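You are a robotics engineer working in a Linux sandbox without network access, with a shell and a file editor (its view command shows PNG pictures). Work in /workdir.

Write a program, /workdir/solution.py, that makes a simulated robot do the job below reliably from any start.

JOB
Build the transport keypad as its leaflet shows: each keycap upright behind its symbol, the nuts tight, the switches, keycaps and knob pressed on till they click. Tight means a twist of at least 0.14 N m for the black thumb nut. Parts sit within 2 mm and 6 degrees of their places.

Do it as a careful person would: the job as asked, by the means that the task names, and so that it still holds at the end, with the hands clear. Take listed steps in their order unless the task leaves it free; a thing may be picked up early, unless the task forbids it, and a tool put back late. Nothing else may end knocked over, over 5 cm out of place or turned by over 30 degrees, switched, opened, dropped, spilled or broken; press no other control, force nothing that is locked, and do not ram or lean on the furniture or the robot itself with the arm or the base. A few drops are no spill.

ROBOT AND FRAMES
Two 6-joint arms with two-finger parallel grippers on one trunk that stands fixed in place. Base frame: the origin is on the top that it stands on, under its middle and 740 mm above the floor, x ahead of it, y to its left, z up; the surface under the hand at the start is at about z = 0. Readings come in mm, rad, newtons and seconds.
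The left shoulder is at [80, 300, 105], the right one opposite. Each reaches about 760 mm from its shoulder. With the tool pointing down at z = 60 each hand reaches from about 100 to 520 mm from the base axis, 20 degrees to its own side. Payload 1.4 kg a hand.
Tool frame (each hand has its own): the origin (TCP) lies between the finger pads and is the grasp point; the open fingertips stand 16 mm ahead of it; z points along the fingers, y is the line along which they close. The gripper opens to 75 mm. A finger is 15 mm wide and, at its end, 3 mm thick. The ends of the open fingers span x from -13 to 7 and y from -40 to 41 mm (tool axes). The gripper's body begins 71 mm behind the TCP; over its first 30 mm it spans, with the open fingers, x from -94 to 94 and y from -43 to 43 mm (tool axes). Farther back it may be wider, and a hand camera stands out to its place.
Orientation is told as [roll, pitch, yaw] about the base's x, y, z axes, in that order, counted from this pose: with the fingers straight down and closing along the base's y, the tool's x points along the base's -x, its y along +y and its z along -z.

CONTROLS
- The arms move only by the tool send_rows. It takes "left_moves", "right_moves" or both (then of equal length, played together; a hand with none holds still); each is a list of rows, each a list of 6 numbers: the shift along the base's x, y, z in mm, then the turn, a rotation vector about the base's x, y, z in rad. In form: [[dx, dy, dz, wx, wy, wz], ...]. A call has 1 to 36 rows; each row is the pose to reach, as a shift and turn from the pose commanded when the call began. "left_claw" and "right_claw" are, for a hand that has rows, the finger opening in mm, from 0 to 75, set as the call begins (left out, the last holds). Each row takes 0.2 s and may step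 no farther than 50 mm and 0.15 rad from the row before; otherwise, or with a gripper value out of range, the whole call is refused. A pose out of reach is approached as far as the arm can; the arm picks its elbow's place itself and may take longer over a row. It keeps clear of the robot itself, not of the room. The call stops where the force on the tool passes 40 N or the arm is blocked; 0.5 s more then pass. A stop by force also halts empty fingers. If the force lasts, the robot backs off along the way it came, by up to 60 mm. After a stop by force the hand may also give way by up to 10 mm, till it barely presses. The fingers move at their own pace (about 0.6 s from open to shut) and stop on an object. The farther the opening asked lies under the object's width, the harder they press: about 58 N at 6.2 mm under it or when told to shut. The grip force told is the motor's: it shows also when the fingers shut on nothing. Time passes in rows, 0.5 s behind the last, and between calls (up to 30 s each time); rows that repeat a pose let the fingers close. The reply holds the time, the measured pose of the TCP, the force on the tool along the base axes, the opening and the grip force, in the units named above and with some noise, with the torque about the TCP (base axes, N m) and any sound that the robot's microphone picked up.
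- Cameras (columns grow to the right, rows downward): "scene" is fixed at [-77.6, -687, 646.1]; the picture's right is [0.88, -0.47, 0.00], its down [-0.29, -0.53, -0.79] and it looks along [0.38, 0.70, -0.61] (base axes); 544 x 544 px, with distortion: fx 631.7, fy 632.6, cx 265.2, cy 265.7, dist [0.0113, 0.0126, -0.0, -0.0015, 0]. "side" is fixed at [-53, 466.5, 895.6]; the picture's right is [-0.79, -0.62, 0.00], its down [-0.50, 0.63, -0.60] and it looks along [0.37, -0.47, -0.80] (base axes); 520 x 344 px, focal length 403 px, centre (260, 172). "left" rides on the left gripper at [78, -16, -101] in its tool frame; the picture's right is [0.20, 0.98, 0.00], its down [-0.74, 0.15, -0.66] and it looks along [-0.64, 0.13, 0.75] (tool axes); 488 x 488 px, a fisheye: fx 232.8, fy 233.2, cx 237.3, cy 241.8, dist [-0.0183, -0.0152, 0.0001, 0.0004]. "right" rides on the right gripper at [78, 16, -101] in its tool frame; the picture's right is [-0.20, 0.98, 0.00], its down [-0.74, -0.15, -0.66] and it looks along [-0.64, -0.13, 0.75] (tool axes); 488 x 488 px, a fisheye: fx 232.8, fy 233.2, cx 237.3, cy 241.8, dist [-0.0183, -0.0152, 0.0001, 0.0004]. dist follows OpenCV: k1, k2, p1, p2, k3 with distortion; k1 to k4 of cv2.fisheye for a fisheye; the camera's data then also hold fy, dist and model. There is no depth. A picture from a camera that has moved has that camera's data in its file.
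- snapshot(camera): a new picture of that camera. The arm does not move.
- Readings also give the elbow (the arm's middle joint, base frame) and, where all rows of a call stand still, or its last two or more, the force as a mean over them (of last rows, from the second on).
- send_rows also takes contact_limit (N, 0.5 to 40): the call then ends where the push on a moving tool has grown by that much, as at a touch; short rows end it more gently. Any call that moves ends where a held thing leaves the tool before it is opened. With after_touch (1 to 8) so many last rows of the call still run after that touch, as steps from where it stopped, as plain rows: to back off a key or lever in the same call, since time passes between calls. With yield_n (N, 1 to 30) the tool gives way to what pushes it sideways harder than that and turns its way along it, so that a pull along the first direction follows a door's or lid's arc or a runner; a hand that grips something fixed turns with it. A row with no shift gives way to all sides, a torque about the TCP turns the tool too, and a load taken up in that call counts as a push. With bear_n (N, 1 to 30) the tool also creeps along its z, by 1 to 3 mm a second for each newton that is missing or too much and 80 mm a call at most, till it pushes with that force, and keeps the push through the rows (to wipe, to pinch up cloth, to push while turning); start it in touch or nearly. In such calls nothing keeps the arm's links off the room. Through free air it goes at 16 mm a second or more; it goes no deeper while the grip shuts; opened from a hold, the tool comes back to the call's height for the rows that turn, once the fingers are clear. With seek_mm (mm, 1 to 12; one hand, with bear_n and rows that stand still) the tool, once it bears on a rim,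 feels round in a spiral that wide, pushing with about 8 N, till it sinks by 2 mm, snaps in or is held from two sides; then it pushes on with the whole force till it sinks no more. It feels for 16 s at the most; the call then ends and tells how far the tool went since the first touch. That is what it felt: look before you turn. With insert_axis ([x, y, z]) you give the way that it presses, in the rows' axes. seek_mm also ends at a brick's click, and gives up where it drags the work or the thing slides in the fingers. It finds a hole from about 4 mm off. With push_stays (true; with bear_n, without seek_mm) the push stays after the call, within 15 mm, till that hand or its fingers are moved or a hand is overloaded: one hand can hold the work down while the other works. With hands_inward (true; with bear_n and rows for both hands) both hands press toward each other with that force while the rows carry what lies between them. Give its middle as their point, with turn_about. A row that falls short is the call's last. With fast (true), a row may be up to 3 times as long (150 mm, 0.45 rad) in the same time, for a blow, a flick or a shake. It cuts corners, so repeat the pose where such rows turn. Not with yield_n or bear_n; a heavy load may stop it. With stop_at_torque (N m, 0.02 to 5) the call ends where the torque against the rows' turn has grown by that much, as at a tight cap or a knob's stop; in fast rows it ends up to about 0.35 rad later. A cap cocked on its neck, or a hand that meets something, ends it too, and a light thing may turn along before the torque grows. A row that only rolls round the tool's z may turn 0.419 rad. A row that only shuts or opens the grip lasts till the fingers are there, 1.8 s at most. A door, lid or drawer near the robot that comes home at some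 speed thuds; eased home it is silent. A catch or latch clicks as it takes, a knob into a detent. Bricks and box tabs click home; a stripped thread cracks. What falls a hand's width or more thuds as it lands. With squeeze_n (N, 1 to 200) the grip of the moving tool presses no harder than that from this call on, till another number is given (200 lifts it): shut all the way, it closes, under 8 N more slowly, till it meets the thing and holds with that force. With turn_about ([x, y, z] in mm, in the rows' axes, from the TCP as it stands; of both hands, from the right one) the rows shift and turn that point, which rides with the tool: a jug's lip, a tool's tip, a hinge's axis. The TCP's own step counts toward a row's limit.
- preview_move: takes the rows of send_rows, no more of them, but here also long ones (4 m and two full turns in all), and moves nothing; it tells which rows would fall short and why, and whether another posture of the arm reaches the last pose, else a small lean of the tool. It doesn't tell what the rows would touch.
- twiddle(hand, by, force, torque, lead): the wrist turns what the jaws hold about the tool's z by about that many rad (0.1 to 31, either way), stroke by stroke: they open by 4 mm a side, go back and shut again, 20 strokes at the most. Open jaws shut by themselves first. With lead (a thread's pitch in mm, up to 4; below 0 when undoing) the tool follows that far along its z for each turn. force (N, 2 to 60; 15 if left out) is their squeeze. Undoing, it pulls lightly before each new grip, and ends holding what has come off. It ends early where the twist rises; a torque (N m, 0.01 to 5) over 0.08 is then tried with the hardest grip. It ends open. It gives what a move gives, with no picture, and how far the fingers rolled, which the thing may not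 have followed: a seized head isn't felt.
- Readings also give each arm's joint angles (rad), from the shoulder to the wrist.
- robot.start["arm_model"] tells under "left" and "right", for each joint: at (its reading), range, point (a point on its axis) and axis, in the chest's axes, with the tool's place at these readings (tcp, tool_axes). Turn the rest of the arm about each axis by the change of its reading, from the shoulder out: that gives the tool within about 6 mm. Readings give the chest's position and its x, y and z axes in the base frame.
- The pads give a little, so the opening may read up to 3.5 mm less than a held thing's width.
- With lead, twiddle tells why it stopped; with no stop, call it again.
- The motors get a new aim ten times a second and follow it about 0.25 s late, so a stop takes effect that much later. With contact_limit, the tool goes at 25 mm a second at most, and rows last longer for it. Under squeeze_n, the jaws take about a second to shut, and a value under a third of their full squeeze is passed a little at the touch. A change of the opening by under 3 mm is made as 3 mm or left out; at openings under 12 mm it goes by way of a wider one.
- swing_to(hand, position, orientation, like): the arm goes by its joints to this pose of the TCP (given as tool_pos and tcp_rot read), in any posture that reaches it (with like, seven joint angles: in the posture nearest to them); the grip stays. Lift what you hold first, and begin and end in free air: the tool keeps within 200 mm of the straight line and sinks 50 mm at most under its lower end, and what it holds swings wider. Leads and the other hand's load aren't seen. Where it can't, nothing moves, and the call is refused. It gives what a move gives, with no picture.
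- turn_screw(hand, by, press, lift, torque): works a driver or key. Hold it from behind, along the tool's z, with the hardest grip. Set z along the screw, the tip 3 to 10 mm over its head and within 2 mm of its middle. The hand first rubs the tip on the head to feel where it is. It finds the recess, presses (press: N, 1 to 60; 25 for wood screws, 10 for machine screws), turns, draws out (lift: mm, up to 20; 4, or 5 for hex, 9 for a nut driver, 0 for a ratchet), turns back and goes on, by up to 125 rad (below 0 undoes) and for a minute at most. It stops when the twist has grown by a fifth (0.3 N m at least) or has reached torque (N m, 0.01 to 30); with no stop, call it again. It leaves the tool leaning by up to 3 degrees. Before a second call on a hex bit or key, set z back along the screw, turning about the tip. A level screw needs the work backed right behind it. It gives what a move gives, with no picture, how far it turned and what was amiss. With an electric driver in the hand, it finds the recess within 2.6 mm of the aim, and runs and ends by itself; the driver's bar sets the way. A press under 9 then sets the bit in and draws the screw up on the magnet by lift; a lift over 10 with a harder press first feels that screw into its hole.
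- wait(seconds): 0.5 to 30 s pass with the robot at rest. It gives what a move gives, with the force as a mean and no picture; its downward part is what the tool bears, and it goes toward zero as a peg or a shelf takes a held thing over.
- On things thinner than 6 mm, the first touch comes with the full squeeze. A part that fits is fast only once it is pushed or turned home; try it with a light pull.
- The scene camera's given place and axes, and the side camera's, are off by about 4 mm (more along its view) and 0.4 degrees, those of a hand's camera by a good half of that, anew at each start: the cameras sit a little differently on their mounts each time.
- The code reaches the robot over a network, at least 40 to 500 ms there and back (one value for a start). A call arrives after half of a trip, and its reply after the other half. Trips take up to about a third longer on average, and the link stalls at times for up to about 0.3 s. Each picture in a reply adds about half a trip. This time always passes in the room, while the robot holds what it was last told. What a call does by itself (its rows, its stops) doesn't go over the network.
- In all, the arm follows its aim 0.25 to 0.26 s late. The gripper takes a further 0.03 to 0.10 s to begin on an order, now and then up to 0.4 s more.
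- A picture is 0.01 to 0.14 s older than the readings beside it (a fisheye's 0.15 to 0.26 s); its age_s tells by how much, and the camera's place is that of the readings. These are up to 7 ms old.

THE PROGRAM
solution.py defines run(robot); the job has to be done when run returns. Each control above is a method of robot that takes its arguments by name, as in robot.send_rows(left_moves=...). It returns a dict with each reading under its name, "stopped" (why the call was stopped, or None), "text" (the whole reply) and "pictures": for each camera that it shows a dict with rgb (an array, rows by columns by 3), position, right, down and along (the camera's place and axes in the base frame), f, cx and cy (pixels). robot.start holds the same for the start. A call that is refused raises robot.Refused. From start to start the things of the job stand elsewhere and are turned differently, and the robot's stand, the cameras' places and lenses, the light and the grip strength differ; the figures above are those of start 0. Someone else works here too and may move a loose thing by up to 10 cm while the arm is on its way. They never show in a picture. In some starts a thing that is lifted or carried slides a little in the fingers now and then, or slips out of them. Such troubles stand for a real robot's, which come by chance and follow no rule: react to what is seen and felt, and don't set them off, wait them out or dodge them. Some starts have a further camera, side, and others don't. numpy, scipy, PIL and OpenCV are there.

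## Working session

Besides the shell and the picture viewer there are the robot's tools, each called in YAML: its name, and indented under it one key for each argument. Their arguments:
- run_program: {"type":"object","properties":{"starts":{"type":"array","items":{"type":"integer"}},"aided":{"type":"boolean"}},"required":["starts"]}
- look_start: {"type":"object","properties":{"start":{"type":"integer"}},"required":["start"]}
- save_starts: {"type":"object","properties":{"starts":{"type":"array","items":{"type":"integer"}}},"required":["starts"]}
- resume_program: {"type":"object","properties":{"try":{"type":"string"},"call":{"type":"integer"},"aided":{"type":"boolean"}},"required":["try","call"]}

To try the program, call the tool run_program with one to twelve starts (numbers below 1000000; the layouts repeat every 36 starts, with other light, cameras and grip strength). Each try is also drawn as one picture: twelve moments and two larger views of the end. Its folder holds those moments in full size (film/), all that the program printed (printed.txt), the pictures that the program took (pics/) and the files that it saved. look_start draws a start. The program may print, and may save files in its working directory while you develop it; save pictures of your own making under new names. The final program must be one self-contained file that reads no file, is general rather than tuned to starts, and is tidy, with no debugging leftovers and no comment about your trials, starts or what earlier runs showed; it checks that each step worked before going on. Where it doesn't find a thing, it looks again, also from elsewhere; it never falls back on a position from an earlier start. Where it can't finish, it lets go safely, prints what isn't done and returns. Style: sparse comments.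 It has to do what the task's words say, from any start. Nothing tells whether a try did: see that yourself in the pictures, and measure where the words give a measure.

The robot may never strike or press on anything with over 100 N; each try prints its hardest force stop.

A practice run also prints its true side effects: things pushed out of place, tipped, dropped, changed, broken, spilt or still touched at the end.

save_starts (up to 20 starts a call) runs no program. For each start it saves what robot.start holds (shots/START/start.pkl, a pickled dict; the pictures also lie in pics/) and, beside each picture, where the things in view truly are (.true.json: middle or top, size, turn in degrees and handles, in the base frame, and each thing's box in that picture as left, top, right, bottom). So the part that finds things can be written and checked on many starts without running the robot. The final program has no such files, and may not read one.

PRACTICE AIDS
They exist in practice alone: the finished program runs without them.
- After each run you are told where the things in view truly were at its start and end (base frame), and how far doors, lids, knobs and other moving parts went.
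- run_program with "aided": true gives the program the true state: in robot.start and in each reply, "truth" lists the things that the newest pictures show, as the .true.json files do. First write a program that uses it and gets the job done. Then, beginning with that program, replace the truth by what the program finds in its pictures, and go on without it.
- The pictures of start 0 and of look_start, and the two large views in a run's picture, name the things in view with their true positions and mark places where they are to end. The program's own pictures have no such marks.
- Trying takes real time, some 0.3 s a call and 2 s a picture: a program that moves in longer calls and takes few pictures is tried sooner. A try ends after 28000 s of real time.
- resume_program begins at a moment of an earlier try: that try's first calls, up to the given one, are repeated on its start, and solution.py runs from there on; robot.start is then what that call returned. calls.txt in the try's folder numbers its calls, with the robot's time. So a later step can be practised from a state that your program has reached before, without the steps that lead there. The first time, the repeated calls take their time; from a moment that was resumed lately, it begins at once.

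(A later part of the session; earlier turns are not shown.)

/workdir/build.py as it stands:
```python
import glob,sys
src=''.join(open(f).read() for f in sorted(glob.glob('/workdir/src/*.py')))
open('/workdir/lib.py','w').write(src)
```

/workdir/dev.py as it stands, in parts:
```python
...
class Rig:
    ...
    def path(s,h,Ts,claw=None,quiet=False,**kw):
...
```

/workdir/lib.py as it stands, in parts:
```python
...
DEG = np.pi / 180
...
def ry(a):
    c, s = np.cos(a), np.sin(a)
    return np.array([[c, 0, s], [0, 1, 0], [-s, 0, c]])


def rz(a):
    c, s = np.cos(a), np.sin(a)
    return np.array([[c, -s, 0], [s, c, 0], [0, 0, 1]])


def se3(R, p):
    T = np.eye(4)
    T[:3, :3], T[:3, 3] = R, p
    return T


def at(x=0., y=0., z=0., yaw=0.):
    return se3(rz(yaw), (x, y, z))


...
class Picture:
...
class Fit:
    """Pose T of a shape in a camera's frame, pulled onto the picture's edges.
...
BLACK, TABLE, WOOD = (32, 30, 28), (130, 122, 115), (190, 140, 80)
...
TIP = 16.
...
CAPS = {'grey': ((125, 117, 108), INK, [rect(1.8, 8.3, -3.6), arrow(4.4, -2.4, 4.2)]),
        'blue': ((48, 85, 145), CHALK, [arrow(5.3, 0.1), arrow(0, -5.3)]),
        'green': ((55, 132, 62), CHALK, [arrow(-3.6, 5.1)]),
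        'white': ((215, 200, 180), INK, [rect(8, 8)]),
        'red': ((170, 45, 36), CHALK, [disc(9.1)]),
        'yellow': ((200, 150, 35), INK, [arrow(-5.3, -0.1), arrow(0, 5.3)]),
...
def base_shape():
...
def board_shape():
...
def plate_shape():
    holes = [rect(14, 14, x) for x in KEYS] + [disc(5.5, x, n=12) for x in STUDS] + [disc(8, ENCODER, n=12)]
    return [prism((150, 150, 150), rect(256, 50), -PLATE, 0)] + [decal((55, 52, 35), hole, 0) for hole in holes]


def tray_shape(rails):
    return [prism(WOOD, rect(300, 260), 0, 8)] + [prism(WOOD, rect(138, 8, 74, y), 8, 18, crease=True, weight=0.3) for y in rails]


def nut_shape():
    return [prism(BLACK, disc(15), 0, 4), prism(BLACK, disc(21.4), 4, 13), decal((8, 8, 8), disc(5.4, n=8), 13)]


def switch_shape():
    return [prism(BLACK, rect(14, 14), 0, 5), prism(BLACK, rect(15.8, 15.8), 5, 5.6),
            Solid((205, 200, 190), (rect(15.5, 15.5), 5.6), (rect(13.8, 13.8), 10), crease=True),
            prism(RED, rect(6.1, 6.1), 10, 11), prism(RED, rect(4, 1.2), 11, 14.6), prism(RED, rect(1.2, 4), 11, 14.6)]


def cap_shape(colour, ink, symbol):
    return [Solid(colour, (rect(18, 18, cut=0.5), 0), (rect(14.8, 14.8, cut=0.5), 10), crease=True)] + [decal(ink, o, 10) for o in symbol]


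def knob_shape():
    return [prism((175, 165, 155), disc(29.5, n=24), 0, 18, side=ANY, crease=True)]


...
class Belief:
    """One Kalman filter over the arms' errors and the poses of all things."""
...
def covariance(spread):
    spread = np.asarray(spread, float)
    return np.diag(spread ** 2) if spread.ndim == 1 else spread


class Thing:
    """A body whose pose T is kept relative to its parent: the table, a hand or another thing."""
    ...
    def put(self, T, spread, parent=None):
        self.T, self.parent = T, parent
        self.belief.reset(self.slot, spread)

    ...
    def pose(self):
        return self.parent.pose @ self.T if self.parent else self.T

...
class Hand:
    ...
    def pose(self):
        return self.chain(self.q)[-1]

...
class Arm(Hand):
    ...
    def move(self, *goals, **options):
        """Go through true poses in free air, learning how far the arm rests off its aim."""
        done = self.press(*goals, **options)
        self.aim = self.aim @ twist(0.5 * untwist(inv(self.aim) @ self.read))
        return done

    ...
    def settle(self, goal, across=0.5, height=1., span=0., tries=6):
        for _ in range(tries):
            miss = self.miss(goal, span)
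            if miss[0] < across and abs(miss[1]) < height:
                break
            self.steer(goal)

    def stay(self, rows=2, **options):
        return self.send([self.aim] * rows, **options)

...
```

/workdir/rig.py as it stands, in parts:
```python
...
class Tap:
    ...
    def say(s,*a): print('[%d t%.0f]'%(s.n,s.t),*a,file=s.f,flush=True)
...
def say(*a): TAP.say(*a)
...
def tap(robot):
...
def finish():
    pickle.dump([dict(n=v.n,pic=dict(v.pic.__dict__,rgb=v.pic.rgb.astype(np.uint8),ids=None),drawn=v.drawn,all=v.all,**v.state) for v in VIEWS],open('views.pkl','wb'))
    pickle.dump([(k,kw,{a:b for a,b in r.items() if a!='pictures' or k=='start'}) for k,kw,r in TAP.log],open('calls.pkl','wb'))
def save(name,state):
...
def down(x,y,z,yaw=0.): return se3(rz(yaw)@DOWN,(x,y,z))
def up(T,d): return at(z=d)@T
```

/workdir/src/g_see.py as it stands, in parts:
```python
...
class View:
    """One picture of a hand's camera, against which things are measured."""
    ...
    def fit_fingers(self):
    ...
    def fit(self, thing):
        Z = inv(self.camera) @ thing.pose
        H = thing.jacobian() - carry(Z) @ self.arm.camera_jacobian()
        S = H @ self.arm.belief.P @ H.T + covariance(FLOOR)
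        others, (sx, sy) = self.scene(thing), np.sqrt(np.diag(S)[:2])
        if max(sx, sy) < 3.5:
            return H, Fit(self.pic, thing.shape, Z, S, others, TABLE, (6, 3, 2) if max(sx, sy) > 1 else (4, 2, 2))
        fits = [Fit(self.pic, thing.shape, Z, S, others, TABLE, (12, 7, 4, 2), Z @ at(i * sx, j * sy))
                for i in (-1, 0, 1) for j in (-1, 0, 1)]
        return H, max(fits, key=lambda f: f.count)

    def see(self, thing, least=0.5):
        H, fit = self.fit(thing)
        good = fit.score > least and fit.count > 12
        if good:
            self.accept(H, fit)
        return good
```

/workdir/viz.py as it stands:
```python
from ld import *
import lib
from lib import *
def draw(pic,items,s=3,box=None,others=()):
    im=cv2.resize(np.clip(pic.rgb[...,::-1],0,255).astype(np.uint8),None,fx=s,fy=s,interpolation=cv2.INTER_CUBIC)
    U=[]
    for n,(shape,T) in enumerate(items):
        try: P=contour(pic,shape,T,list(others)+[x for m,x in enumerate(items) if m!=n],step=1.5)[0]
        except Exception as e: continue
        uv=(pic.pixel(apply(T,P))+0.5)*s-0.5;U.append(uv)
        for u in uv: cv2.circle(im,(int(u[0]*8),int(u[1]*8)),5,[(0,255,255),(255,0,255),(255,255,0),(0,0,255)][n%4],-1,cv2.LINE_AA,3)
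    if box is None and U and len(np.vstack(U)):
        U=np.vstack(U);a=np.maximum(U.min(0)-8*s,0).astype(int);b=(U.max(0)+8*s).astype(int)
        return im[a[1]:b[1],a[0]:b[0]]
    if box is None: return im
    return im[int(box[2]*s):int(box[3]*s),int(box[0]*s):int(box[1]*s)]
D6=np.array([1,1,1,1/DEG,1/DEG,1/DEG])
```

View /workdir/runs/013_start36/film.png

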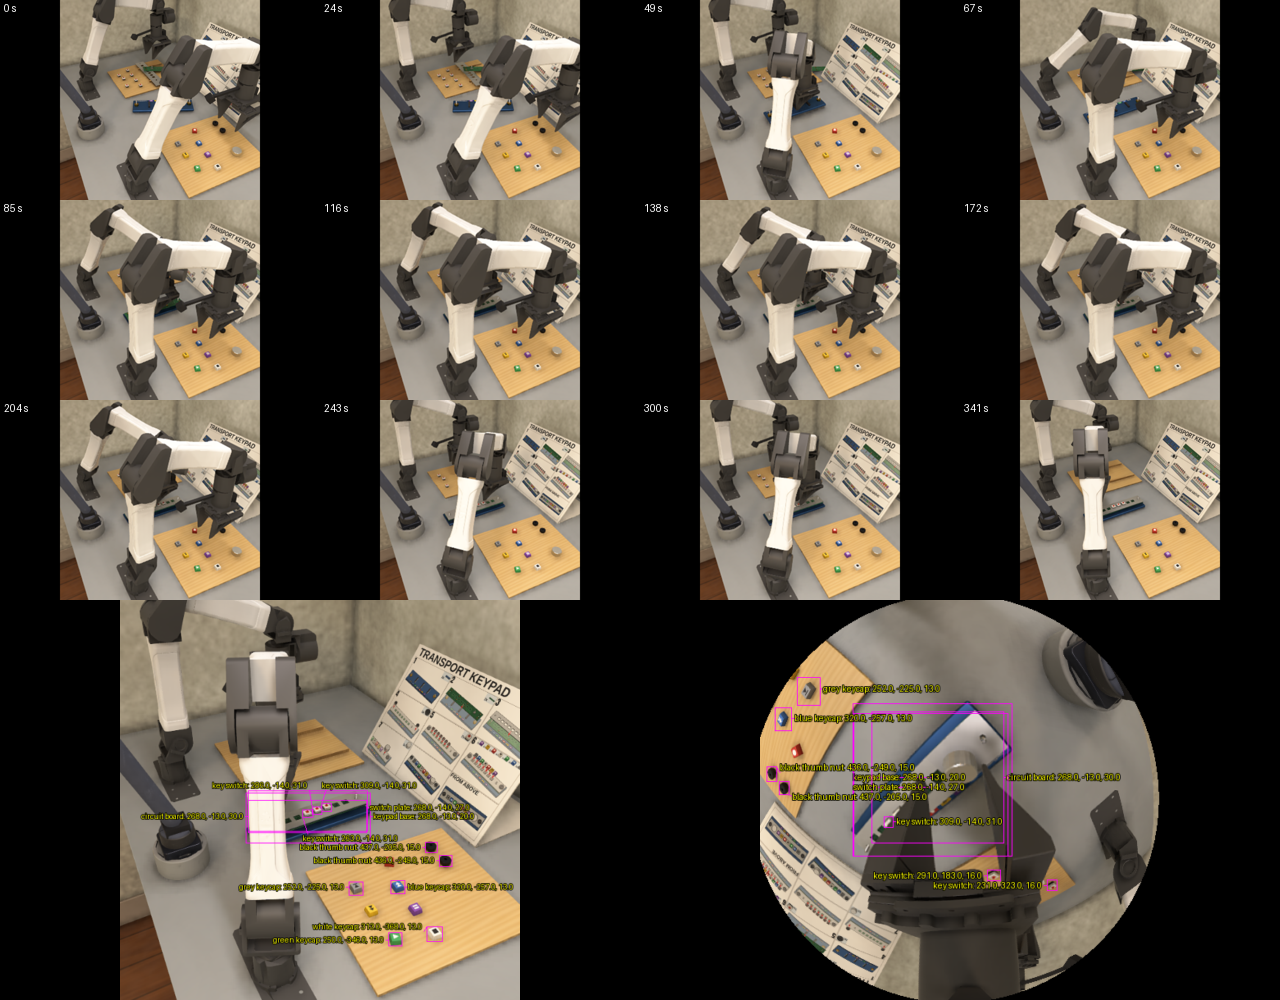

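```bash
cd /workdir; python - <<'E'
s=open('src/g_see.py').read()
old=s[s.index("        if max(sx, sy) < 3.5:"):s.index("    def see(")]
new='''        fit = Fit(self.pic, thing.shape, Z, S, others, TABLE, (6, 3, 2) if max(sx, sy) > 1 else (4, 2, 2))
        if max(sx, sy) < 3.5 and fit.score > 0.55:
            return H, fit
        fits = [Fit(self.pic, thing.shape, Z, S + covariance((2, 2, 0, 0, 0, 0)), others, TABLE, (10, 6, 3, 2), Z @ at(i * max(sx, 3), j * max(sy, 3)))
                for i in (-1, 0, 1) for j in (-1, 0, 1)]
        return H, max(fits + [fit], key=lambda f: f.count)

'''
open('src/g_see.py','w').write(s.replace(old,new))
E
python build.py; cp solution.py test_c.py; cat > lay0.py <<'E'
from rig import *
START=int(os.getcwd().split('start')[-1]) if 'start' in os.getcwd() else 0
def setup(robot):
    b=Belief();L,R=Arm(robot,b,'left'),Arm(robot,b,'right');th=[]
    def mk(kind,shape,T,sp): t=Thing(b,kind,shape);t.put(T,sp);th.append(t);return t
    flat=(3,3,.1,.001,.001,.03)
    base=mk('base',base_shape(),at(314,-1,0,154*DEG),flat)
    tray=mk('tray',tray_shape(()),at(335,-285,0,-4*DEG),flat)
    rack=mk('rack',tray_shape((-65,65)),at(341,267,0,0),flat)
    plate=mk('plate',plate_shape(),at(379,267,19.5,-90*DEG),(3,3,.2,.002,.002,.03))
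    board=mk('board',board_shape(),se3(rz(162*DEG)@ry(-5*DEG),(488,269,13)),(4,4,4,.05,.05,.03))
    flat=(1,1,.1,.001,.001,.03)
    nuts=[mk('nut',nut_shape(),at(x,y,8),flat) for x,y in((437,-205),(436,-249))]
    sw=[mk('switch',switch_shape(),at(x,y,8,a*DEG),flat) for x,y,a in((291,351,0),(291,295,0),(291,239,0),(291,183,0),(231,323,0),(242,282,-15),(231,211,0))]
    caps=[mk(k,cap_shape(*CAPS[k]),at(x,y,8,a*DEG),flat if i<4 else (3,3,.1,.001,.001,.03)) for i,(k,(x,y,a)) in enumerate(zip(CAPS,((252,-225,-94),(320,-257,-94),(252,-343,-21),(312,-369,-94),(343,-199,-34),(248,-280,-94),(316,-313,-94))))]
    knob=mk('knob',knob_shape(),at(407,-349,8),(3,3,.1,.001,.001,.03))
    for a in(L,R): say('fingers',View(a,th,Picture(robot.start['pictures'][a.name])).fit_fingers().score)
    return dict(belief=b,L=L,R=R,th=th)
E
cat > solution.py <<'E'
import sys; sys.path.insert(0,'/workdir')
from lay0 import *
def run(robot):
  robot=tap(robot)
  try:
    ST=setup(robot);b,L,R,th=ST['belief'],ST['L'],ST['R'],ST['th']
    base,tray,rack,plate,board=th[:5];nuts=th[5:7];sw=th[7:14];caps=th[14:21];knob=th[21]
    def look(a,*ts):
        v=View(a,th);return [v.see(t) for t in ts]
    var=START//36
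    for T in (down(400,290,100),down(290,290,70),down(260,300,55,1.4),down(250,270,55,-1.2),down(280,220,50,.3)):
        L.move(T,hold=2);look(L,rack,plate,*sw)
    for T in (down(350,-280,120),down(300,-300,60),down(300,-330,50,1.3),down(300,-270,50,-1.3),down(420,-230,55,-.5),down(430,-230,50,1.2),down(405,-340,55,.8),down(405,-340,55,-1.)):
        R.move(T,hold=2);look(R,tray,*caps,*nuts,knob)
    for cap,z,sq in ((caps[3],2.5,(5,10,15,25,40,5)[var]),(caps[6],1,(5,10,15,25,40,58)[var]),(caps[1],4.5,(5,10,15,25,40,58)[var])):
        g=down(0,0,TIP+z,np.pi/2)
        R.move(up(R.pose,25),up(cap.pose@g,25),claw=32,hold=2);look(R,cap)
        R.move(up(cap.pose@g,1),step=10);R.settle(cap.pose@g,.7,.7);look(R,cap)
        R.stay(6,claw=0,squeeze_n=sq);View(R,th).fit(cap)
        if R.width>10:
            for s in (20,30,45,58):
                if s>sq: R.stay(4,claw=0,squeeze_n=s)
        R.move(up(R.pose,12));View(R,th).fit(cap);R.move(cap.pose@g);R.stay(3,claw=32)
    R.move(up(R.pose,30))
  finally: finish()
E
```

```text
(no output)
```

run_program:
  starts: [0,36,72,108,144,180]

```text
start 0: the program ran to its end; ended at 111 s after 76 calls; force stops 0; side effects: none; picture: runs/014_start0/film.png
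truly, at the start (base frame, mm): keypad base middle [314.0, -1.0, 20.0], turned 154.0 degrees; circuit board middle [488.0, 269.0, 21.0], turned 162.0 degrees; switch plate middle [379.0, 267.0, 19.0], turned -90.0 degrees; black thumb nut middle [437.0, -205.0, 15.0], turned 101.0 degrees; black thumb nut middle [436.0, -249.0, 15.0], turned 99.0 degrees; key switch middle [291.0, 351.0, 16.0], turned -90.0 degrees; key switch middle [291.0, 295.0, 16.0], turned -90.0 degrees; key switch middle [291.0, 239.0, 16.0], turned -90.0 degrees; key switch middle [291.0, 183.0, 16.0], turned -90.0 degrees; key switch middle [231.0, 323.0, 16.0], turned -90.0 degrees; key switch middle [242.0, 282.0, 16.0], turned 165.0 degrees; key switch middle [231.0, 211.0, 16.0], turned -90.0 degrees; grey keycap middle [252.0, -225.0, 13.0], turned -94.0 degrees; blue keycap middle [320.0, -257.0, 13.0], turned -94.0 degrees; green keycap middle [252.0, -343.0, 13.0], turned -21.0 degrees; white keycap middle [312.0, -369.0, 13.0], turned -94.0 degrees
truly, at the end (base frame, mm): keypad base middle [314.0, -1.0, 20.0], turned 154.0 degrees; circuit board middle [488.0, 269.0, 21.0], turned 162.0 degrees; switch plate middle [379.0, 267.0, 19.0], turned -90.0 degrees; black thumb nut middle [437.0, -205.0, 15.0], turned 101.0 degrees; black thumb nut middle [436.0, -249.0, 15.0], turned 99.0 degrees; key switch middle [291.0, 351.0, 16.0], turned -90.0 degrees; key switch middle [291.0, 295.0, 16.0], turned -90.0 degrees; key switch middle [291.0, 239.0, 16.0], turned -90.0 degrees; key switch middle [291.0, 183.0, 16.0], turned -90.0 degrees; key switch middle [231.0, 323.0, 16.0], turned -90.0 degrees; key switch middle [242.0, 282.0, 16.0], turned 165.0 degrees; key switch middle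 [231.0, 211.0, 16.0], turned -90.0 degrees; grey keycap middle [252.0, -225.0, 13.0], turned -94.0 degrees; blue keycap middle [322.0, -257.0, 13.0], turned -94.0 degrees; green keycap middle [252.0, -343.0, 13.0], turned -21.0 degrees; white keycap middle [314.0, -370.0, 13.0], turned -95.0 degrees

start 36: the program ran to its end; ended at 102 s after 69 calls; force stops 0; side effects: none; picture: runs/014_start36/film.png
truly, at the start (base frame, mm): keypad base middle [314.0, -1.0, 20.0], turned 154.0 degrees; circuit board middle [488.0, 269.0, 21.0], turned 162.0 degrees; switch plate middle [379.0, 267.0, 19.0], turned -90.0 degrees; black thumb nut middle [437.0, -205.0, 15.0], turned 101.0 degrees; black thumb nut middle [436.0, -249.0, 15.0], turned 99.0 degrees; key switch middle [291.0, 351.0, 16.0], turned -90.0 degrees; key switch middle [291.0, 295.0, 16.0], turned -90.0 degrees; key switch middle [291.0, 239.0, 16.0], turned -90.0 degrees; key switch middle [291.0, 183.0, 16.0], turned -90.0 degrees; key switch middle [231.0, 323.0, 16.0], turned -90.0 degrees; key switch middle [242.0, 282.0, 16.0], turned 165.0 degrees; key switch middle [231.0, 211.0, 16.0], turned -90.0 degrees; grey keycap middle [252.0, -225.0, 13.0], turned -94.0 degrees; blue keycap middle [320.0, -257.0, 13.0], turned -94.0 degrees; green keycap middle [252.0, -343.0, 13.0], turned -21.0 degrees; white keycap middle [312.0, -369.0, 13.0], turned -94.0 degrees
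truly, at the end (base frame, mm): keypad base middle [314.0, -1.0, 20.0], turned 154.0 degrees; circuit board middle [488.0, 269.0, 21.0], turned 162.0 degrees; switch plate middle [379.0, 267.0, 19.0], turned -90.0 degrees; black thumb nut middle [437.0, -205.0, 15.0], turned 101.0 degrees; black thumb nut middle [436.0, -249.0, 15.0], turned 99.0 degrees; key switch middle [291.0, 351.0, 16.0], turned -90.0 degrees; key switch middle [291.0, 295.0, 16.0], turned -90.0 degrees; key switch middle [291.0, 239.0, 16.0], turned -90.0 degrees; key switch middle [291.0, 183.0, 16.0], turned -90.0 degrees; key switch middle [231.0, 323.0, 16.0], turned -90.0 degrees; key switch middle [242.0, 282.0, 16.0], turned 165.0 degrees; key switch middle [231.0, 211.0, 16.0], turned -90.0 degrees; grey keycap middle [252.0, -225.0, 13.0], turned -94.0 degrees; blue keycap middle [320.0, -257.0, 13.0], turned -94.0 degrees; green keycap middle [252.0, -343.0, 13.0], turned -21.0 degrees; white keycap middle [314.0, -372.0, 13.0], turned -94.0 degrees

start 72: the program ran to its end; ended at 147 s after 82 calls; force stops 0; side effects: none; picture: runs/014_start72/film.png
truly, at the start (base frame, mm): keypad base middle [314.0, -1.0, 20.0], turned 154.0 degrees; circuit board middle [488.0, 269.0, 21.0], turned 162.0 degrees; switch plate middle [379.0, 267.0, 19.0], turned -90.0 degrees; black thumb nut middle [437.0, -205.0, 15.0], turned 101.0 degrees; black thumb nut middle [436.0, -249.0, 15.0], turned 99.0 degrees; key switch middle [291.0, 351.0, 16.0], turned -90.0 degrees; key switch middle [291.0, 295.0, 16.0], turned -90.0 degrees; key switch middle [291.0, 239.0, 16.0], turned -90.0 degrees; key switch middle [291.0, 183.0, 16.0], turned -90.0 degrees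; key switch middle [231.0, 323.0, 16.0], turned -90.0 degrees; key switch middle [242.0, 282.0, 16.0], turned 165.0 degrees; key switch middle [231.0, 211.0, 16.0], turned -90.0 degrees; grey keycap middle [252.0, -225.0, 13.0], turned -94.0 degrees; blue keycap middle [320.0, -257.0, 13.0], turned -94.0 degrees; green keycap middle [252.0, -343.0, 13.0], turned -21.0 degrees; white keycap middle [312.0, -369.0, 13.0], turned -94.0 degrees
truly, at the end (base frame, mm): keypad base middle [314.0, -1.0, 20.0], turned 154.0 degrees; circuit board middle [488.0, 269.0, 21.0], turned 162.0 degrees; switch plate middle [379.0, 267.0, 19.0], turned -90.0 degrees; black thumb nut middle [437.0, -205.0, 15.0], turned 101.0 degrees; black thumb nut middle [436.0, -249.0, 15.0], turned 99.0 degrees; key switch middle [291.0, 351.0, 16.0], turned -90.0 degrees; key switch middle [291.0, 295.0, 16.0], turned -90.0 degrees; key switch middle [291.0, 239.0, 16.0], turned -90.0 degrees; key switch middle [291.0, 183.0, 16.0], turned -90.0 degrees; key switch middle [231.0, 323.0, 16.0], turned -90.0 degrees; key switch middle [242.0, 282.0, 16.0], turned 165.0 degrees; key switch middle [231.0, 211.0, 16.0], turned -90.0 degrees; grey keycap middle [252.0, -225.0, 13.0], turned -94.0 degrees; blue keycap middle [321.0, -258.0, 13.0], turned -94.0 degrees; green keycap middle [252.0, -343.0, 13.0], turned -21.0 degrees; white keycap middle [312.0, -369.0, 13.0], turned -94.0 degrees

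start 108: the program ran to its end; ended at 110 s after 81 calls; force stops 0; side effects: none; picture: runs/014_start108/film.png
truly, at the start (base frame, mm): keypad base middle [314.0, -1.0, 20.0], turned 154.0 degrees; circuit board middle [488.0, 269.0, 21.0], turned 162.0 degrees; switch plate middle [379.0, 267.0, 19.0], turned -90.0 degrees; black thumb nut middle [437.0, -205.0, 15.0], turned 101.0 degrees; black thumb nut middle [436.0, -249.0, 15.0], turned 99.0 degrees; key switch middle [291.0, 351.0, 16.0], turned -90.0 degrees; key switch middle [291.0, 295.0, 16.0], turned -90.0 degrees; key switch middle [291.0, 239.0, 16.0], turned -90.0 degrees; key switch middle [291.0, 183.0, 16.0], turned -90.0 degrees; key switch middle [231.0, 323.0, 16.0], turned -90.0 degrees; key switch middle [242.0, 282.0, 16.0], turned 165.0 degrees; key switch middle [231.0, 211.0, 16.0], turned -90.0 degrees; grey keycap middle [252.0, -225.0, 13.0], turned -94.0 degrees; blue keycap middle [320.0, -257.0, 13.0], turned -94.0 degrees; green keycap middle [252.0, -343.0, 13.0], turned -21.0 degrees; white keycap middle [312.0, -369.0, 13.0], turned -94.0 degrees
truly, at the end (base frame, mm): keypad base middle [314.0, -1.0, 20.0], turned 154.0 degrees; circuit board middle [488.0, 269.0, 21.0], turned 162.0 degrees; switch plate middle [379.0, 267.0, 19.0], turned -90.0 degrees; black thumb nut middle [437.0, -205.0, 15.0], turned 101.0 degrees; black thumb nut middle [436.0, -249.0, 15.0], turned 99.0 degrees; key switch middle [291.0, 351.0, 16.0], turned -90.0 degrees; key switch middle [291.0, 295.0, 16.0], turned -90.0 degrees; key switch middle [291.0, 239.0, 16.0], turned -90.0 degrees; key switch middle [291.0, 183.0, 16.0], turned -90.0 degrees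; key switch middle [248.0, 384.0, 16.0], turned -86.0 degrees; key switch middle [242.0, 282.0, 16.0], turned 165.0 degrees; key switch middle [231.0, 211.0, 16.0], turned -90.0 degrees; grey keycap middle [252.0, -225.0, 13.0], turned -94.0 degrees; blue keycap middle [320.0, -258.0, 13.0], turned -95.0 degrees; green keycap middle [252.0, -343.0, 13.0], turned -21.0 degrees; white keycap middle [315.0, -369.0, 13.0], turned -94.0 degrees

start 144: the program ran to its end; ended at 107 s after 77 calls; force stops 0; side effects: none; picture: runs/014_start144/film.png
truly, at the start (base frame, mm): keypad base middle [314.0, -1.0, 20.0], turned 154.0 degrees; circuit board middle [488.0, 269.0, 21.0], turned 162.0 degrees; switch plate middle [379.0, 267.0, 19.0], turned -90.0 degrees; black thumb nut middle [437.0, -205.0, 15.0], turned 101.0 degrees; black thumb nut middle [436.0, -249.0, 15.0], turned 99.0 degrees; key switch middle [291.0, 351.0, 16.0], turned -90.0 degrees; key switch middle [291.0, 295.0, 16.0], turned -90.0 degrees; key switch middle [291.0, 239.0, 16.0], turned -90.0 degrees; key switch middle [291.0, 183.0, 16.0], turned -90.0 degrees; key switch middle [231.0, 323.0, 16.0], turned -90.0 degrees; key switch middle [242.0, 282.0, 16.0], turned 165.0 degrees; key switch middle [231.0, 211.0, 16.0], turned -90.0 degrees; grey keycap middle [252.0, -225.0, 13.0], turned -94.0 degrees; blue keycap middle [320.0, -257.0, 13.0], turned -94.0 degrees; green keycap middle [252.0, -343.0, 13.0], turned -21.0 degrees; white keycap middle [312.0, -369.0, 13.0], turned -94.0 degrees
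truly, at the end (base frame, mm): keypad base middle [314.0, -1.0, 20.0], turned 154.0 degrees; circuit board middle [488.0, 269.0, 21.0], turned 162.0 degrees; switch plate middle [379.0, 267.0, 19.0], turned -90.0 degrees; black thumb nut middle [437.0, -205.0, 15.0], turned 101.0 degrees; black thumb nut middle [436.0, -249.0, 15.0], turned 99.0 degrees; key switch middle [291.0, 351.0, 16.0], turned -90.0 degrees; key switch middle [291.0, 295.0, 16.0], turned -90.0 degrees; key switch middle [291.0, 239.0, 16.0], turned -90.0 degrees; key switch middle [291.0, 183.0, 16.0], turned -90.0 degrees; key switch middle [231.0, 323.0, 16.0], turned -90.0 degrees; key switch middle [242.0, 282.0, 16.0], turned 165.0 degrees; key switch middle [231.0, 211.0, 16.0], turned -90.0 degrees; grey keycap middle [252.0, -225.0, 13.0], turned -94.0 degrees; blue keycap middle [321.0, -255.0, 13.0], turned -94.0 degrees; green keycap middle [252.0, -343.0, 13.0], turned -21.0 degrees; white keycap middle [313.0, -367.0, 13.0], turned -94.0 degrees

start 180: the program ran to its end; ended at 109 s after 66 calls; force stops 0; side effects: none; picture: runs/014_start180/film.png
truly, at the start (base frame, mm): keypad base middle [314.0, -1.0, 20.0], turned 154.0 degrees; circuit board middle [488.0, 269.0, 21.0], turned 162.0 degrees; switch plate middle [379.0, 267.0, 19.0], turned -90.0 degrees; black thumb nut middle [437.0, -205.0, 15.0], turned 101.0 degrees; black thumb nut middle [436.0, -249.0, 15.0], turned 99.0 degrees; key switch middle [291.0, 351.0, 16.0], turned -90.0 degrees; key switch middle [291.0, 295.0, 16.0], turned -90.0 degrees; key switch middle [291.0, 239.0, 16.0], turned -90.0 degrees; key switch middle [291.0, 183.0, 16.0], turned -90.0 degrees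; key switch middle [231.0, 323.0, 16.0], turned -90.0 degrees; key switch middle [242.0, 282.0, 16.0], turned 165.0 degrees; key switch middle [231.0, 211.0, 16.0], turned -90.0 degrees; grey keycap middle [252.0, -225.0, 13.0], turned -94.0 degrees; blue keycap middle [320.0, -257.0, 13.0], turned -94.0 degrees; green keycap middle [252.0, -343.0, 13.0], turned -21.0 degrees; white keycap middle [312.0, -369.0, 13.0], turned -94.0 degrees
truly, at the end (base frame, mm): keypad base middle [314.0, -1.0, 20.0], turned 154.0 degrees; circuit board middle [488.0, 269.0, 21.0], turned 162.0 degrees; switch plate middle [379.0, 267.0, 19.0], turned -90.0 degrees; black thumb nut middle [437.0, -205.0, 15.0], turned 101.0 degrees; black thumb nut middle [436.0, -249.0, 15.0], turned 99.0 degrees; key switch middle [291.0, 351.0, 16.0], turned -90.0 degrees; key switch middle [291.0, 295.0, 16.0], turned -90.0 degrees; key switch middle [291.0, 239.0, 16.0], turned -90.0 degrees; key switch middle [291.0, 183.0, 16.0], turned -90.0 degrees; key switch middle [231.0, 323.0, 16.0], turned -90.0 degrees; key switch middle [242.0, 282.0, 16.0], turned 165.0 degrees; key switch middle [231.0, 211.0, 16.0], turned -90.0 degrees; grey keycap middle [252.0, -225.0, 13.0], turned -94.0 degrees; blue keycap middle [322.0, -257.0, 13.0], turned -94.0 degrees; green keycap middle [252.0, -343.0, 13.0], turned -21.0 degrees; white keycap middle [314.0, -372.0, 13.0], turned -95.0 degrees
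```

```bash
cd /workdir; for s in 0 36 72 108 144 180; do echo == $s; grep -E -B1 "squeeze" runs/014_start$s/out.txt | grep -v "^--" | cut -c1-150; done
```

```text
== 0
[31 t59]   fit white 0.57 48 [ 0.68  1.    1.73  0.28 -0.05 -0.07] sd [0.39 0.39 0.63] 0.02s
[32 t62] r send 6 {'squeeze_n': 5, 'right_claw': 0.0} [ 311.5  -367.21   22.47] yaw-4.4 tilt0.3 F [-0.38  0.38 -0.04] Tz -0.01 w 17.5 7.1
[33 t62]   fit white 0.49 23 [ 0.16  0.02  0.04 -0.   -0.   -0.01] sd [0.17 0.3  0.39] 0.23s
[34 t64] r send 4 {'squeeze_n': 20, 'right_claw': 0.0} [ 311.51 -367.15   22.43] yaw-4.5 tilt0.3 F [-0.01 -0.05 -0.09] Tz -0.02 w 17.1 17.2
[35 t66] r send 4 {'squeeze_n': 30, 'right_claw': 0.0} [ 311.51 -367.15   22.43] yaw-4.5 tilt0.3 F [-0.08 -0.04 -0.08] Tz -0.02 w 17.1 27.4
[36 t67] r send 4 {'squeeze_n': 45, 'right_claw': 0.0} [ 311.51 -367.15   22.43] yaw-4.5 tilt0.3 F [0.13 0.03 0.27] Tz -0.05 w 16.8 51.5
[37 t68] r send 4 {'squeeze_n': 58, 'right_claw': 0.0} [ 311.51 -367.15   22.43] yaw-4.5 tilt0.3 F [0.1  0.31 0.23] Tz 0.01 w 16.8 51.2
[50 t80]   fit purple 0.76 70 [-0.06  0.02 -0.33 -0.   -0.01 -0.03] sd [0.32 0.44 0.42] 0.03s
[51 t83] r send 6 {'squeeze_n': 5, 'right_claw': 0.0} [ 316.79 -311.69   25.31] yaw-4.0 tilt0.2 F [0.75 0.1  1.72] Tz 0.03 w 17.1 6.9
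[52 t83]   fit purple 0.71 33 [-0.82  0.01 -0.29 -0.03 -0.07 -0.06] sd [0.16 0.29 0.37] 0.02s
[53 t85] r send 4 {'squeeze_n': 20, 'right_claw': 0.0} [ 316.87 -311.97   25.31] yaw-4.1 tilt0.1 F [1.38 0.25 0.83] Tz -0.03 w 16.8 16.6
[54 t86] r send 4 {'squeeze_n': 30, 'right_claw': 0.0} [ 316.87 -312.01   25.31] yaw-4.1 tilt0.1 F [1.04 0.24 0.47] Tz -0.04 w 16.4 27.9
[55 t88] r send 4 {'squeeze_n': 45, 'right_claw': 0.0} [ 316.79 -311.88   25.3 ] yaw-4.1 tilt0.1 F [1.2  0.01 0.58] Tz 0.0 w 16.1 53.6
[56 t89] r send 4 {'squeeze_n': 58, 'right_claw': 0.0} [ 316.79 -311.88   25.3 ] yaw-4.1 tilt0.1 F [ 1.06 -0.16  0.52] Tz -0.01 w 16.1 54.0
[65 t98]   fit blue 0.81 72 [0.1  0.87 0.37 0.1  0.02 0.06] sd [0.29 0.4  0.44] 0.03s
[66 t100] r send 6 {'squeeze_n': 5, 'right_claw': 0.0} [ 318.13 -256.98   27.3 ] yaw-4.1 tilt0.4 F [-0.37 -0.19  0.02] Tz -0.03 w 16.4 7.0
[67 t100]   fit blue 0.74 40 [-0.45  0.3  -0.07  0.   -0.04  0.02] sd [0.16 0.27 0.35] 0.03s
[68 t102] r send 4 {'squeeze_n': 20, 'right_claw': 0.0} [ 318.34 -256.97   27.2 ] yaw-4.1 tilt0.4 F [-0.02 -0.02  0.3 ] Tz 0.0 w 15.7 15.6
[69 t104] r send 4 {'squeeze_n': 30, 'right_claw': 0.0} [ 318.32 -257.01   27.3 ] yaw-4.0 tilt0.4 F [ 0.19  0.04 -0.12] Tz -0.01 w 15.7 27.0
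[70 t105] r send 4 {'squeeze_n': 45, 'right_claw': 0.0} [ 318.32 -257.01   27.3 ] yaw-4.0 tilt0.4 F [ 0.14 -0.07  0.12] Tz 0.0 w 15.4 57.5
[71 t106] r send 4 {'squeeze_n': 58, 'right_claw': 0.0} [ 318.32 -257.01   27.3 ] yaw-4.0 tilt0.4 F [ 0.08 -0.12  0.23] Tz -0.02 w 15.4 58.3
== 36
[31 t59]   fit white 0.53 45 [ 0.82  0.44  1.1   0.17 -0.03 -0.06] sd [0.31 0.4  0.66] 0.30s
[32 t62] r send 6 {'squeeze_n': 10, 'right_claw': 0.0} [ 311.89 -367.61   25.04] yaw-4.1 tilt0.5 F [0.45 0.03 0.55] Tz -0.03 w 17.2 11.7
[33 t62]   fit white 0.46 22 [ 0.76  0.68  0.01 -0.01  0.    0.01] sd [0.15 0.29 0.4 ] 0.30s
[34 t64] r send 4 {'squeeze_n': 20, 'right_claw': 0.0} [ 311.78 -367.59   24.99] yaw-4.1 tilt0.5 F [-0.09  0.2   0.62] Tz -0.01 w 17.0 16.8
[35 t65] r send 4 {'squeeze_n': 30, 'right_claw': 0.0} [ 311.78 -367.59   24.99] yaw-4.1 tilt0.5 F [0.18 0.11 0.67] Tz 0.01 w 16.8 27.7
[36 t66] r send 4 {'squeeze_n': 45, 'right_claw': 0.0} [ 311.78 -367.59   24.99] yaw-4.1 tilt0.5 F [0.58 0.14 0.52] Tz 0.01 w 16.5 51.8
[37 t68] r send 4 {'squeeze_n': 58, 'right_claw': 0.0} [ 311.78 -367.59   24.99] yaw-4.1 tilt0.5 F [0.09 0.17 0.54] Tz 0.04 w 16.5 52.2
[47 t76]   fit purple 0.07 6 [ 3.72  3.72  0.18  0.04 -0.01  0.07] sd [0.42 0.57 0.47] 0.27s
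[48 t80] r send 6 {'squeeze_n': 10, 'right_claw': 0.0} [ 316.34 -310.98   23.3 ] yaw-3.7 tilt0.1 F [0.47 0.22 0.15] Tz -0.05 w 0.0 44.9
[58 t88]   fit blue 0.81 73 [-0.44  0.24 -0.32  0.   -0.05  0.01] sd [0.32 0.45 0.49] 0.03s
[59 t92] r send 6 {'squeeze_n': 10, 'right_claw': 0.0} [ 320.25 -257.1    27.91] yaw-3.9 tilt0.1 F [ 0.1  -0.14  0.34] Tz -0.01 w 16.0 10.8
[60 t92]   fit blue 0.74 43 [-0.45  0.31 -0.1   0.02 -0.05  0.01] sd [0.16 0.28 0.37] 0.06s
[61 t93] r send 4 {'squeeze_n': 20, 'right_claw': 0.0} [ 320.09 -257.06   27.99] yaw-4.0 tilt0.2 F [-0.84 -0.02  0.01] Tz 0.0 w 15.8 16.4
[62 t94] r send 4 {'squeeze_n': 30, 'right_claw': 0.0} [ 320.04 -257.2    27.71] yaw-4.0 tilt0.2 F [ 0.34 -0.15  0.52] Tz -0.03 w 15.5 28.3
[63 t96] r send 4 {'squeeze_n': 45, 'right_claw': 0.0} [ 319.99 -257.18   27.7 ] yaw-3.9 tilt0.2 F [-0.31 -0.26  0.44] Tz 0.0 w 15.2 57.4
[64 t97] r send 4 {'squeeze_n': 58, 'right_claw': 0.0} [ 319.99 -257.18   27.7 ] yaw-3.9 tilt0.2 F [-0.35 -0.22  0.38] Tz 0.01 w 15.2 57.9
== 72
[36 t75]   fit white 0.80 50 [-0.02 -1.45 -0.81 -0.16 -0.03 -0.02] sd [0.39 0.53 0.44] 0.03s
[37 t79] r send 6 {'squeeze_n': 15, 'right_claw': 0.0} [ 314.95 -367.01   28.01] yaw-3.5 tilt0.6 F [ 0.18 -0.3   0.97] Tz 0.0 w 15.6 14.9
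[38 t79]   fit white 0.43 23 [-0.37  0.63  0.02 -0.   -0.   -0.01] sd [0.17 0.3  0.38] 0.24s
[39 t82] r send 4 {'squeeze_n': 20, 'right_claw': 0.0} [ 314.75 -367.51   28.13] yaw-3.6 tilt0.5 F [-0.12 -0.23  0.83] Tz -0.02 w 15.6 16.7
[40 t84] r send 4 {'squeeze_n': 30, 'right_claw': 0.0} [ 314.75 -367.51   28.13] yaw-3.6 tilt0.5 F [-0.47  0.    0.09] Tz 0.03 w 15.2 28.4
[41 t86] r send 4 {'squeeze_n': 45, 'right_claw': 0.0} [ 314.82 -367.52   28.21] yaw-3.6 tilt0.5 F [-0.38  0.22 -0.03] Tz 0.02 w 15.0 58.1
[42 t87] r send 4 {'squeeze_n': 58, 'right_claw': 0.0} [ 314.82 -367.52   28.21] yaw-3.6 tilt0.5 F [-0.33  0.08 -0.08] Tz 0.01 w 15.0 58.0
[51 t99]   fit purple 0.69 63 [0.65 1.13 1.18 0.26 0.02 0.02] sd [0.27 0.48 0.64] 0.03s
[52 t103] r send 6 {'squeeze_n': 15, 'right_claw': 0.0} [ 314.64 -311.74   22.44] yaw-3.7 tilt0.4 F [-0.11 -0.06  0.19] Tz 0.01 w 17.2 15.1
[53 t103]   fit purple 0.71 31 [-0.64 -0.07 -0.38 -0.05 -0.1   0.01] sd [0.16 0.27 0.38] 0.04s
[54 t105] r send 4 {'squeeze_n': 20, 'right_claw': 0.0} [ 314.65 -311.77   22.44] yaw-3.7 tilt0.4 F [ 0.18 -0.19  0.1 ] Tz -0.02 w 17.2 17.4
[55 t107] r send 4 {'squeeze_n': 30, 'right_claw': 0.0} [ 314.78 -311.78   22.48] yaw-3.7 tilt0.4 F [0.   0.15 0.12] Tz -0.02 w 17.0 27.8
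[56 t109] r send 4 {'squeeze_n': 45, 'right_claw': 0.0} [ 314.78 -311.78   22.48] yaw-3.7 tilt0.4 F [-0.16 -0.1  -0.1 ] Tz -0.01 w 16.8 50.9
[57 t110] r send 4 {'squeeze_n': 58, 'right_claw': 0.0} [ 314.78 -311.78   22.48] yaw-3.7 tilt0.4 F [0.08 0.04 0.  ] Tz 0.01 w 16.8 50.8
[71 t128]   fit blue 0.83 74 [ 0.41 -0.   -0.25  0.   -0.06  0.1 ] sd [0.37 0.38 0.42] 0.03s
[72 t132] r send 6 {'squeeze_n': 15, 'right_claw': 0.0} [ 320.01 -256.96   28.25] yaw-4.0 tilt0.3 F [ 0.06  0.2  -0.19] Tz 0.0 w 15.8 11.5
[73 t132]   fit blue 0.76 44 [-0.62  0.28 -0.04  0.02 -0.03 -0.03] sd [0.15 0.26 0.36] 0.03s
[74 t134] r send 4 {'squeeze_n': 20, 'right_claw': 0.0} [ 319.86 -257.07   28.2 ] yaw-4.0 tilt0.3 F [0.68 0.37 0.01] Tz 0.02 w 15.6 16.6
[75 t136] r send 4 {'squeeze_n': 30, 'right_claw': 0.0} [ 319.86 -257.17   28.2 ] yaw-3.9 tilt0.3 F [ 0.41  0.53 -0.11] Tz 0.0 w 15.4 28.7
[76 t138] r send 4 {'squeeze_n': 45, 'right_claw': 0.0} [ 319.86 -257.17   28.2 ] yaw-3.9 tilt0.3 F [0.46 0.33 0.18] Tz -0.01 w 15.2 58.0
[77 t140] r send 4 {'squeeze_n': 58, 'right_claw': 0.0} [ 319.71 -257.28   28.16] yaw-3.9 tilt0.3 F [ 0.56  0.26 -0.04] Tz 0.0 w 15.2 57.7
== 108
[35 t61]   fit white 0.55 49 [ 0.93 -0.02 -0.03 -0.01 -0.02 -0.02] sd [0.37 0.43 0.41] 0.02s
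[36 t64] r send 6 {'squeeze_n': 25, 'right_claw': 0.0} [ 312.47 -366.68   26.41] yaw-3.6 tilt0.4 F [ 0.19 -0.09 -0.27] Tz -0.02 w 16.2 23.0
[37 t64]   fit white 0.43 23 [-0.42  0.69  0.03 -0.   -0.   -0.01] sd [0.22 0.29 0.34] 0.22s
[38 t66] r send 4 {'squeeze_n': 30, 'right_claw': 0.0} [ 312.08 -366.59   26.53] yaw-3.7 tilt0.4 F [0.   0.04 0.08] Tz 0.0 w 16.2 28.1
[39 t67] r send 4 {'squeeze_n': 45, 'right_claw': 0.0} [ 312.08 -366.61   26.56] yaw-3.7 tilt0.4 F [ 0.08  0.08 -0.09] Tz 0.01 w 15.8 55.6
[40 t68] r send 4 {'squeeze_n': 58, 'right_claw': 0.0} [ 312.08 -366.61   26.56] yaw-3.7 tilt0.4 F [ 0.09  0.1  -0.26] Tz -0.04 w 15.8 55.1
[53 t80]   fit purple 0.70 67 [0.66 0.61 0.54 0.1  0.02 0.06] sd [0.34 0.39 0.48] 0.02s
[54 t82] r send 6 {'squeeze_n': 25, 'right_claw': 0.0} [ 316.78 -312.17   24.85] yaw-4.0 tilt0.1 F [ 0.71 -0.07 -0.16] Tz -0.02 w 17.3 21.2
[55 t82]   fit purple 0.79 48 [-0.58  0.28 -0.11 -0.   -0.   -0.02] sd [0.17 0.27 0.36] 0.03s
[56 t84] r send 4 {'squeeze_n': 30, 'right_claw': 0.0} [ 316.6  -312.22   24.97] yaw-3.9 tilt0.1 F [0.23 0.23 0.02] Tz -0.01 w 16.9 28.3
[57 t85] r send 4 {'squeeze_n': 45, 'right_claw': 0.0} [ 316.55 -312.17   25.29] yaw-4.0 tilt0.1 F [ 0.5  -0.04  0.14] Tz 0.04 w 16.9 51.4
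[58 t87] r send 4 {'squeeze_n': 58, 'right_claw': 0.0} [ 316.55 -312.17   25.29] yaw-4.0 tilt0.1 F [ 0.42 -0.08 -0.08] Tz -0.04 w 16.9 51.5
[71 t98]   fit blue 0.79 74 [-0.65  0.26 -0.2   0.03 -0.02  0.13] sd [0.34 0.43 0.43] 0.03s
[72 t101] r send 6 {'squeeze_n': 25, 'right_claw': 0.0} [ 320.01 -259.16   28.74] yaw-4.3 tilt0.2 F [-0.26 -0.06 -0.1 ] Tz -0.01 w 15.1 22.5
[73 t101]   fit blue 0.60 34 [ 0.59  0.22  0.09 -0.01  0.02 -0.  ] sd [0.15 0.26 0.34] 0.03s
[74 t102] r send 4 {'squeeze_n': 30, 'right_claw': 0.0} [ 319.76 -259.03   28.88] yaw-4.3 tilt0.1 F [-0.46  0.07 -0.03] Tz -0.03 w 15.1 28.0
[75 t104] r send 4 {'squeeze_n': 45, 'right_claw': 0.0} [ 319.76 -259.     28.97] yaw-4.3 tilt0.1 F [-0.51  0.18 -0.25] Tz -0.02 w 14.8 58.2
[76 t105] r send 4 {'squeeze_n': 58, 'right_claw': 0.0} [ 319.76 -259.     28.97] yaw-4.3 tilt0.1 F [-0.02  0.11  0.22] Tz 0.02 w 14.8 57.7
== 144
[36 t62]   fit white 0.69 44 [ 0.87 -0.93 -0.48 -0.1  -0.02 -0.13] sd [0.42 0.58 0.57] 0.02s
[37 t65] r send 6 {'squeeze_n': 40, 'right_claw': 0.0} [ 313.34 -366.49   26.77] yaw-3.9 tilt0.2 F [ 0.13 -0.33 -0.16] Tz 0.01 w 16.0 34.8
[38 t65]   fit white 0.39 20 [-0.89 -0.07 -0.01 -0.01 -0.    0.01] sd [0.17 0.32 0.38] 0.21s
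[39 t67] r send 4 {'squeeze_n': 45, 'right_claw': 0.0} [ 313.29 -366.48   26.86] yaw-3.9 tilt0.2 F [ 0.41 -0.57 -0.17] Tz 0.03 w 16.0 34.4
[40 t68] r send 4 {'squeeze_n': 58, 'right_claw': 0.0} [ 314.45 -366.07   27.45] yaw-3.8 tilt0.3 F [ 0.21 -0.32  0.16] Tz 0.03 w 15.8 58.3
[53 t80]   fit purple 0.74 69 [ 0.14  0.61  0.4   0.12 -0.02  0.02] sd [0.32 0.41 0.54] 0.03s
[54 t83] r send 6 {'squeeze_n': 40, 'right_claw': 0.0} [ 316.21 -312.     24.33] yaw-3.9 tilt0.2 F [-1.25  0.26 -0.03] Tz -0.01 w 17.0 34.8
[55 t83]   fit purple 0.77 44 [-0.43  0.32 -0.09 -0.01 -0.05 -0.  ] sd [0.14 0.26 0.36] 0.03s
[56 t84] r send 4 {'squeeze_n': 45, 'right_claw': 0.0} [ 316.33 -312.     24.35] yaw-3.9 tilt0.2 F [-1.03  0.05  0.04] Tz -0.02 w 17.0 35.6
[57 t86] r send 4 {'squeeze_n': 58, 'right_claw': 0.0} [ 316.41 -312.     24.49] yaw-3.9 tilt0.2 F [-0.78  0.12 -0.01] Tz -0.02 w 16.8 58.1
[68 t96]   fit blue 0.80 72 [-0.32  0.3  -0.17  0.02 -0.03  0.06] sd [0.3  0.37 0.44] 0.03s
[69 t98] r send 6 {'squeeze_n': 40, 'right_claw': 0.0} [ 320.24 -257.51   28.13] yaw-3.9 tilt0.2 F [-0.43 -0.11  0.21] Tz -0.01 w 15.5 36.5
[70 t98]   fit blue 0.73 41 [-0.29  0.62  0.07  0.04  0.01  0.01] sd [0.15 0.3  0.35] 0.04s
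[71 t100] r send 4 {'squeeze_n': 45, 'right_claw': 0.0} [ 320.22 -257.51   28.25] yaw-3.9 tilt0.2 F [-0.7  -0.25 -0.07] Tz 0.01 w 15.5 36.7
[72 t102] r send 4 {'squeeze_n': 58, 'right_claw': 0.0} [ 320.35 -257.5    28.28] yaw-3.9 tilt0.2 F [-0.5  -0.16  0.07] Tz 0.01 w 15.5 36.9
== 180
[32 t65]   fit white 0.53 44 [ 0.48  0.86  1.6   0.27 -0.07 -0.04] sd [0.34 0.4  0.67] 0.22s
[33 t69] r send 6 {'squeeze_n': 5, 'right_claw': 0.0} [ 311.82 -367.91   23.28] yaw-3.9 tilt0.4 F [-0.34 -0.02 -0.07] Tz -0.02 w 17.7 6.6
[34 t69]   fit white 0.51 24 [ 1.06  0.51  0.01  0.    0.   -0.02] sd [0.17 0.3  0.4 ] 0.28s
[35 t71] r send 4 {'squeeze_n': 20, 'right_claw': 0.0} [ 311.7  -367.88   23.2 ] yaw-3.9 tilt0.4 F [ 0.27 -0.04 -0.08] Tz 0.02 w 17.4 16.3
[36 t73] r send 4 {'squeeze_n': 30, 'right_claw': 0.0} [ 311.7  -367.94   23.2 ] yaw-4.0 tilt0.4 F [0.   0.06 0.11] Tz 0.0 w 16.9 28.0
[37 t74] r send 4 {'squeeze_n': 45, 'right_claw': 0.0} [ 311.7  -367.94   23.2 ] yaw-4.0 tilt0.4 F [-0.16 -0.05  0.26] Tz 0.0 w 16.9 50.7
[38 t76] r send 4 {'squeeze_n': 58, 'right_claw': 0.0} [ 311.7  -367.94   23.2 ] yaw-4.0 tilt0.4 F [-0.11 -0.12  0.  ] Tz -0.03 w 16.9 51.0
[48 t87]   fit purple 0.70 64 [0.12 0.53 0.14 0.06 0.02 0.02] sd [0.28 0.42 0.45] 0.03s
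[49 t90] r send 6 {'squeeze_n': 58, 'right_claw': 0.0} [ 315.74 -311.7    24.14] yaw-3.7 tilt0.4 F [ 0.39 -0.31  0.25] Tz -0.04 w 16.6 57.9
[59 t100]   fit blue 0.82 73 [-0.1   0.79  0.26  0.08 -0.02 -0.  ] sd [0.28 0.37 0.43] 0.04s
[60 t102] r send 6 {'squeeze_n': 58, 'right_claw': 0.0} [ 318.76 -257.26   26.78] yaw-3.9 tilt0.2 F [ 0.14 -0.15  0.23] Tz 0.0 w 15.6 58.1
```

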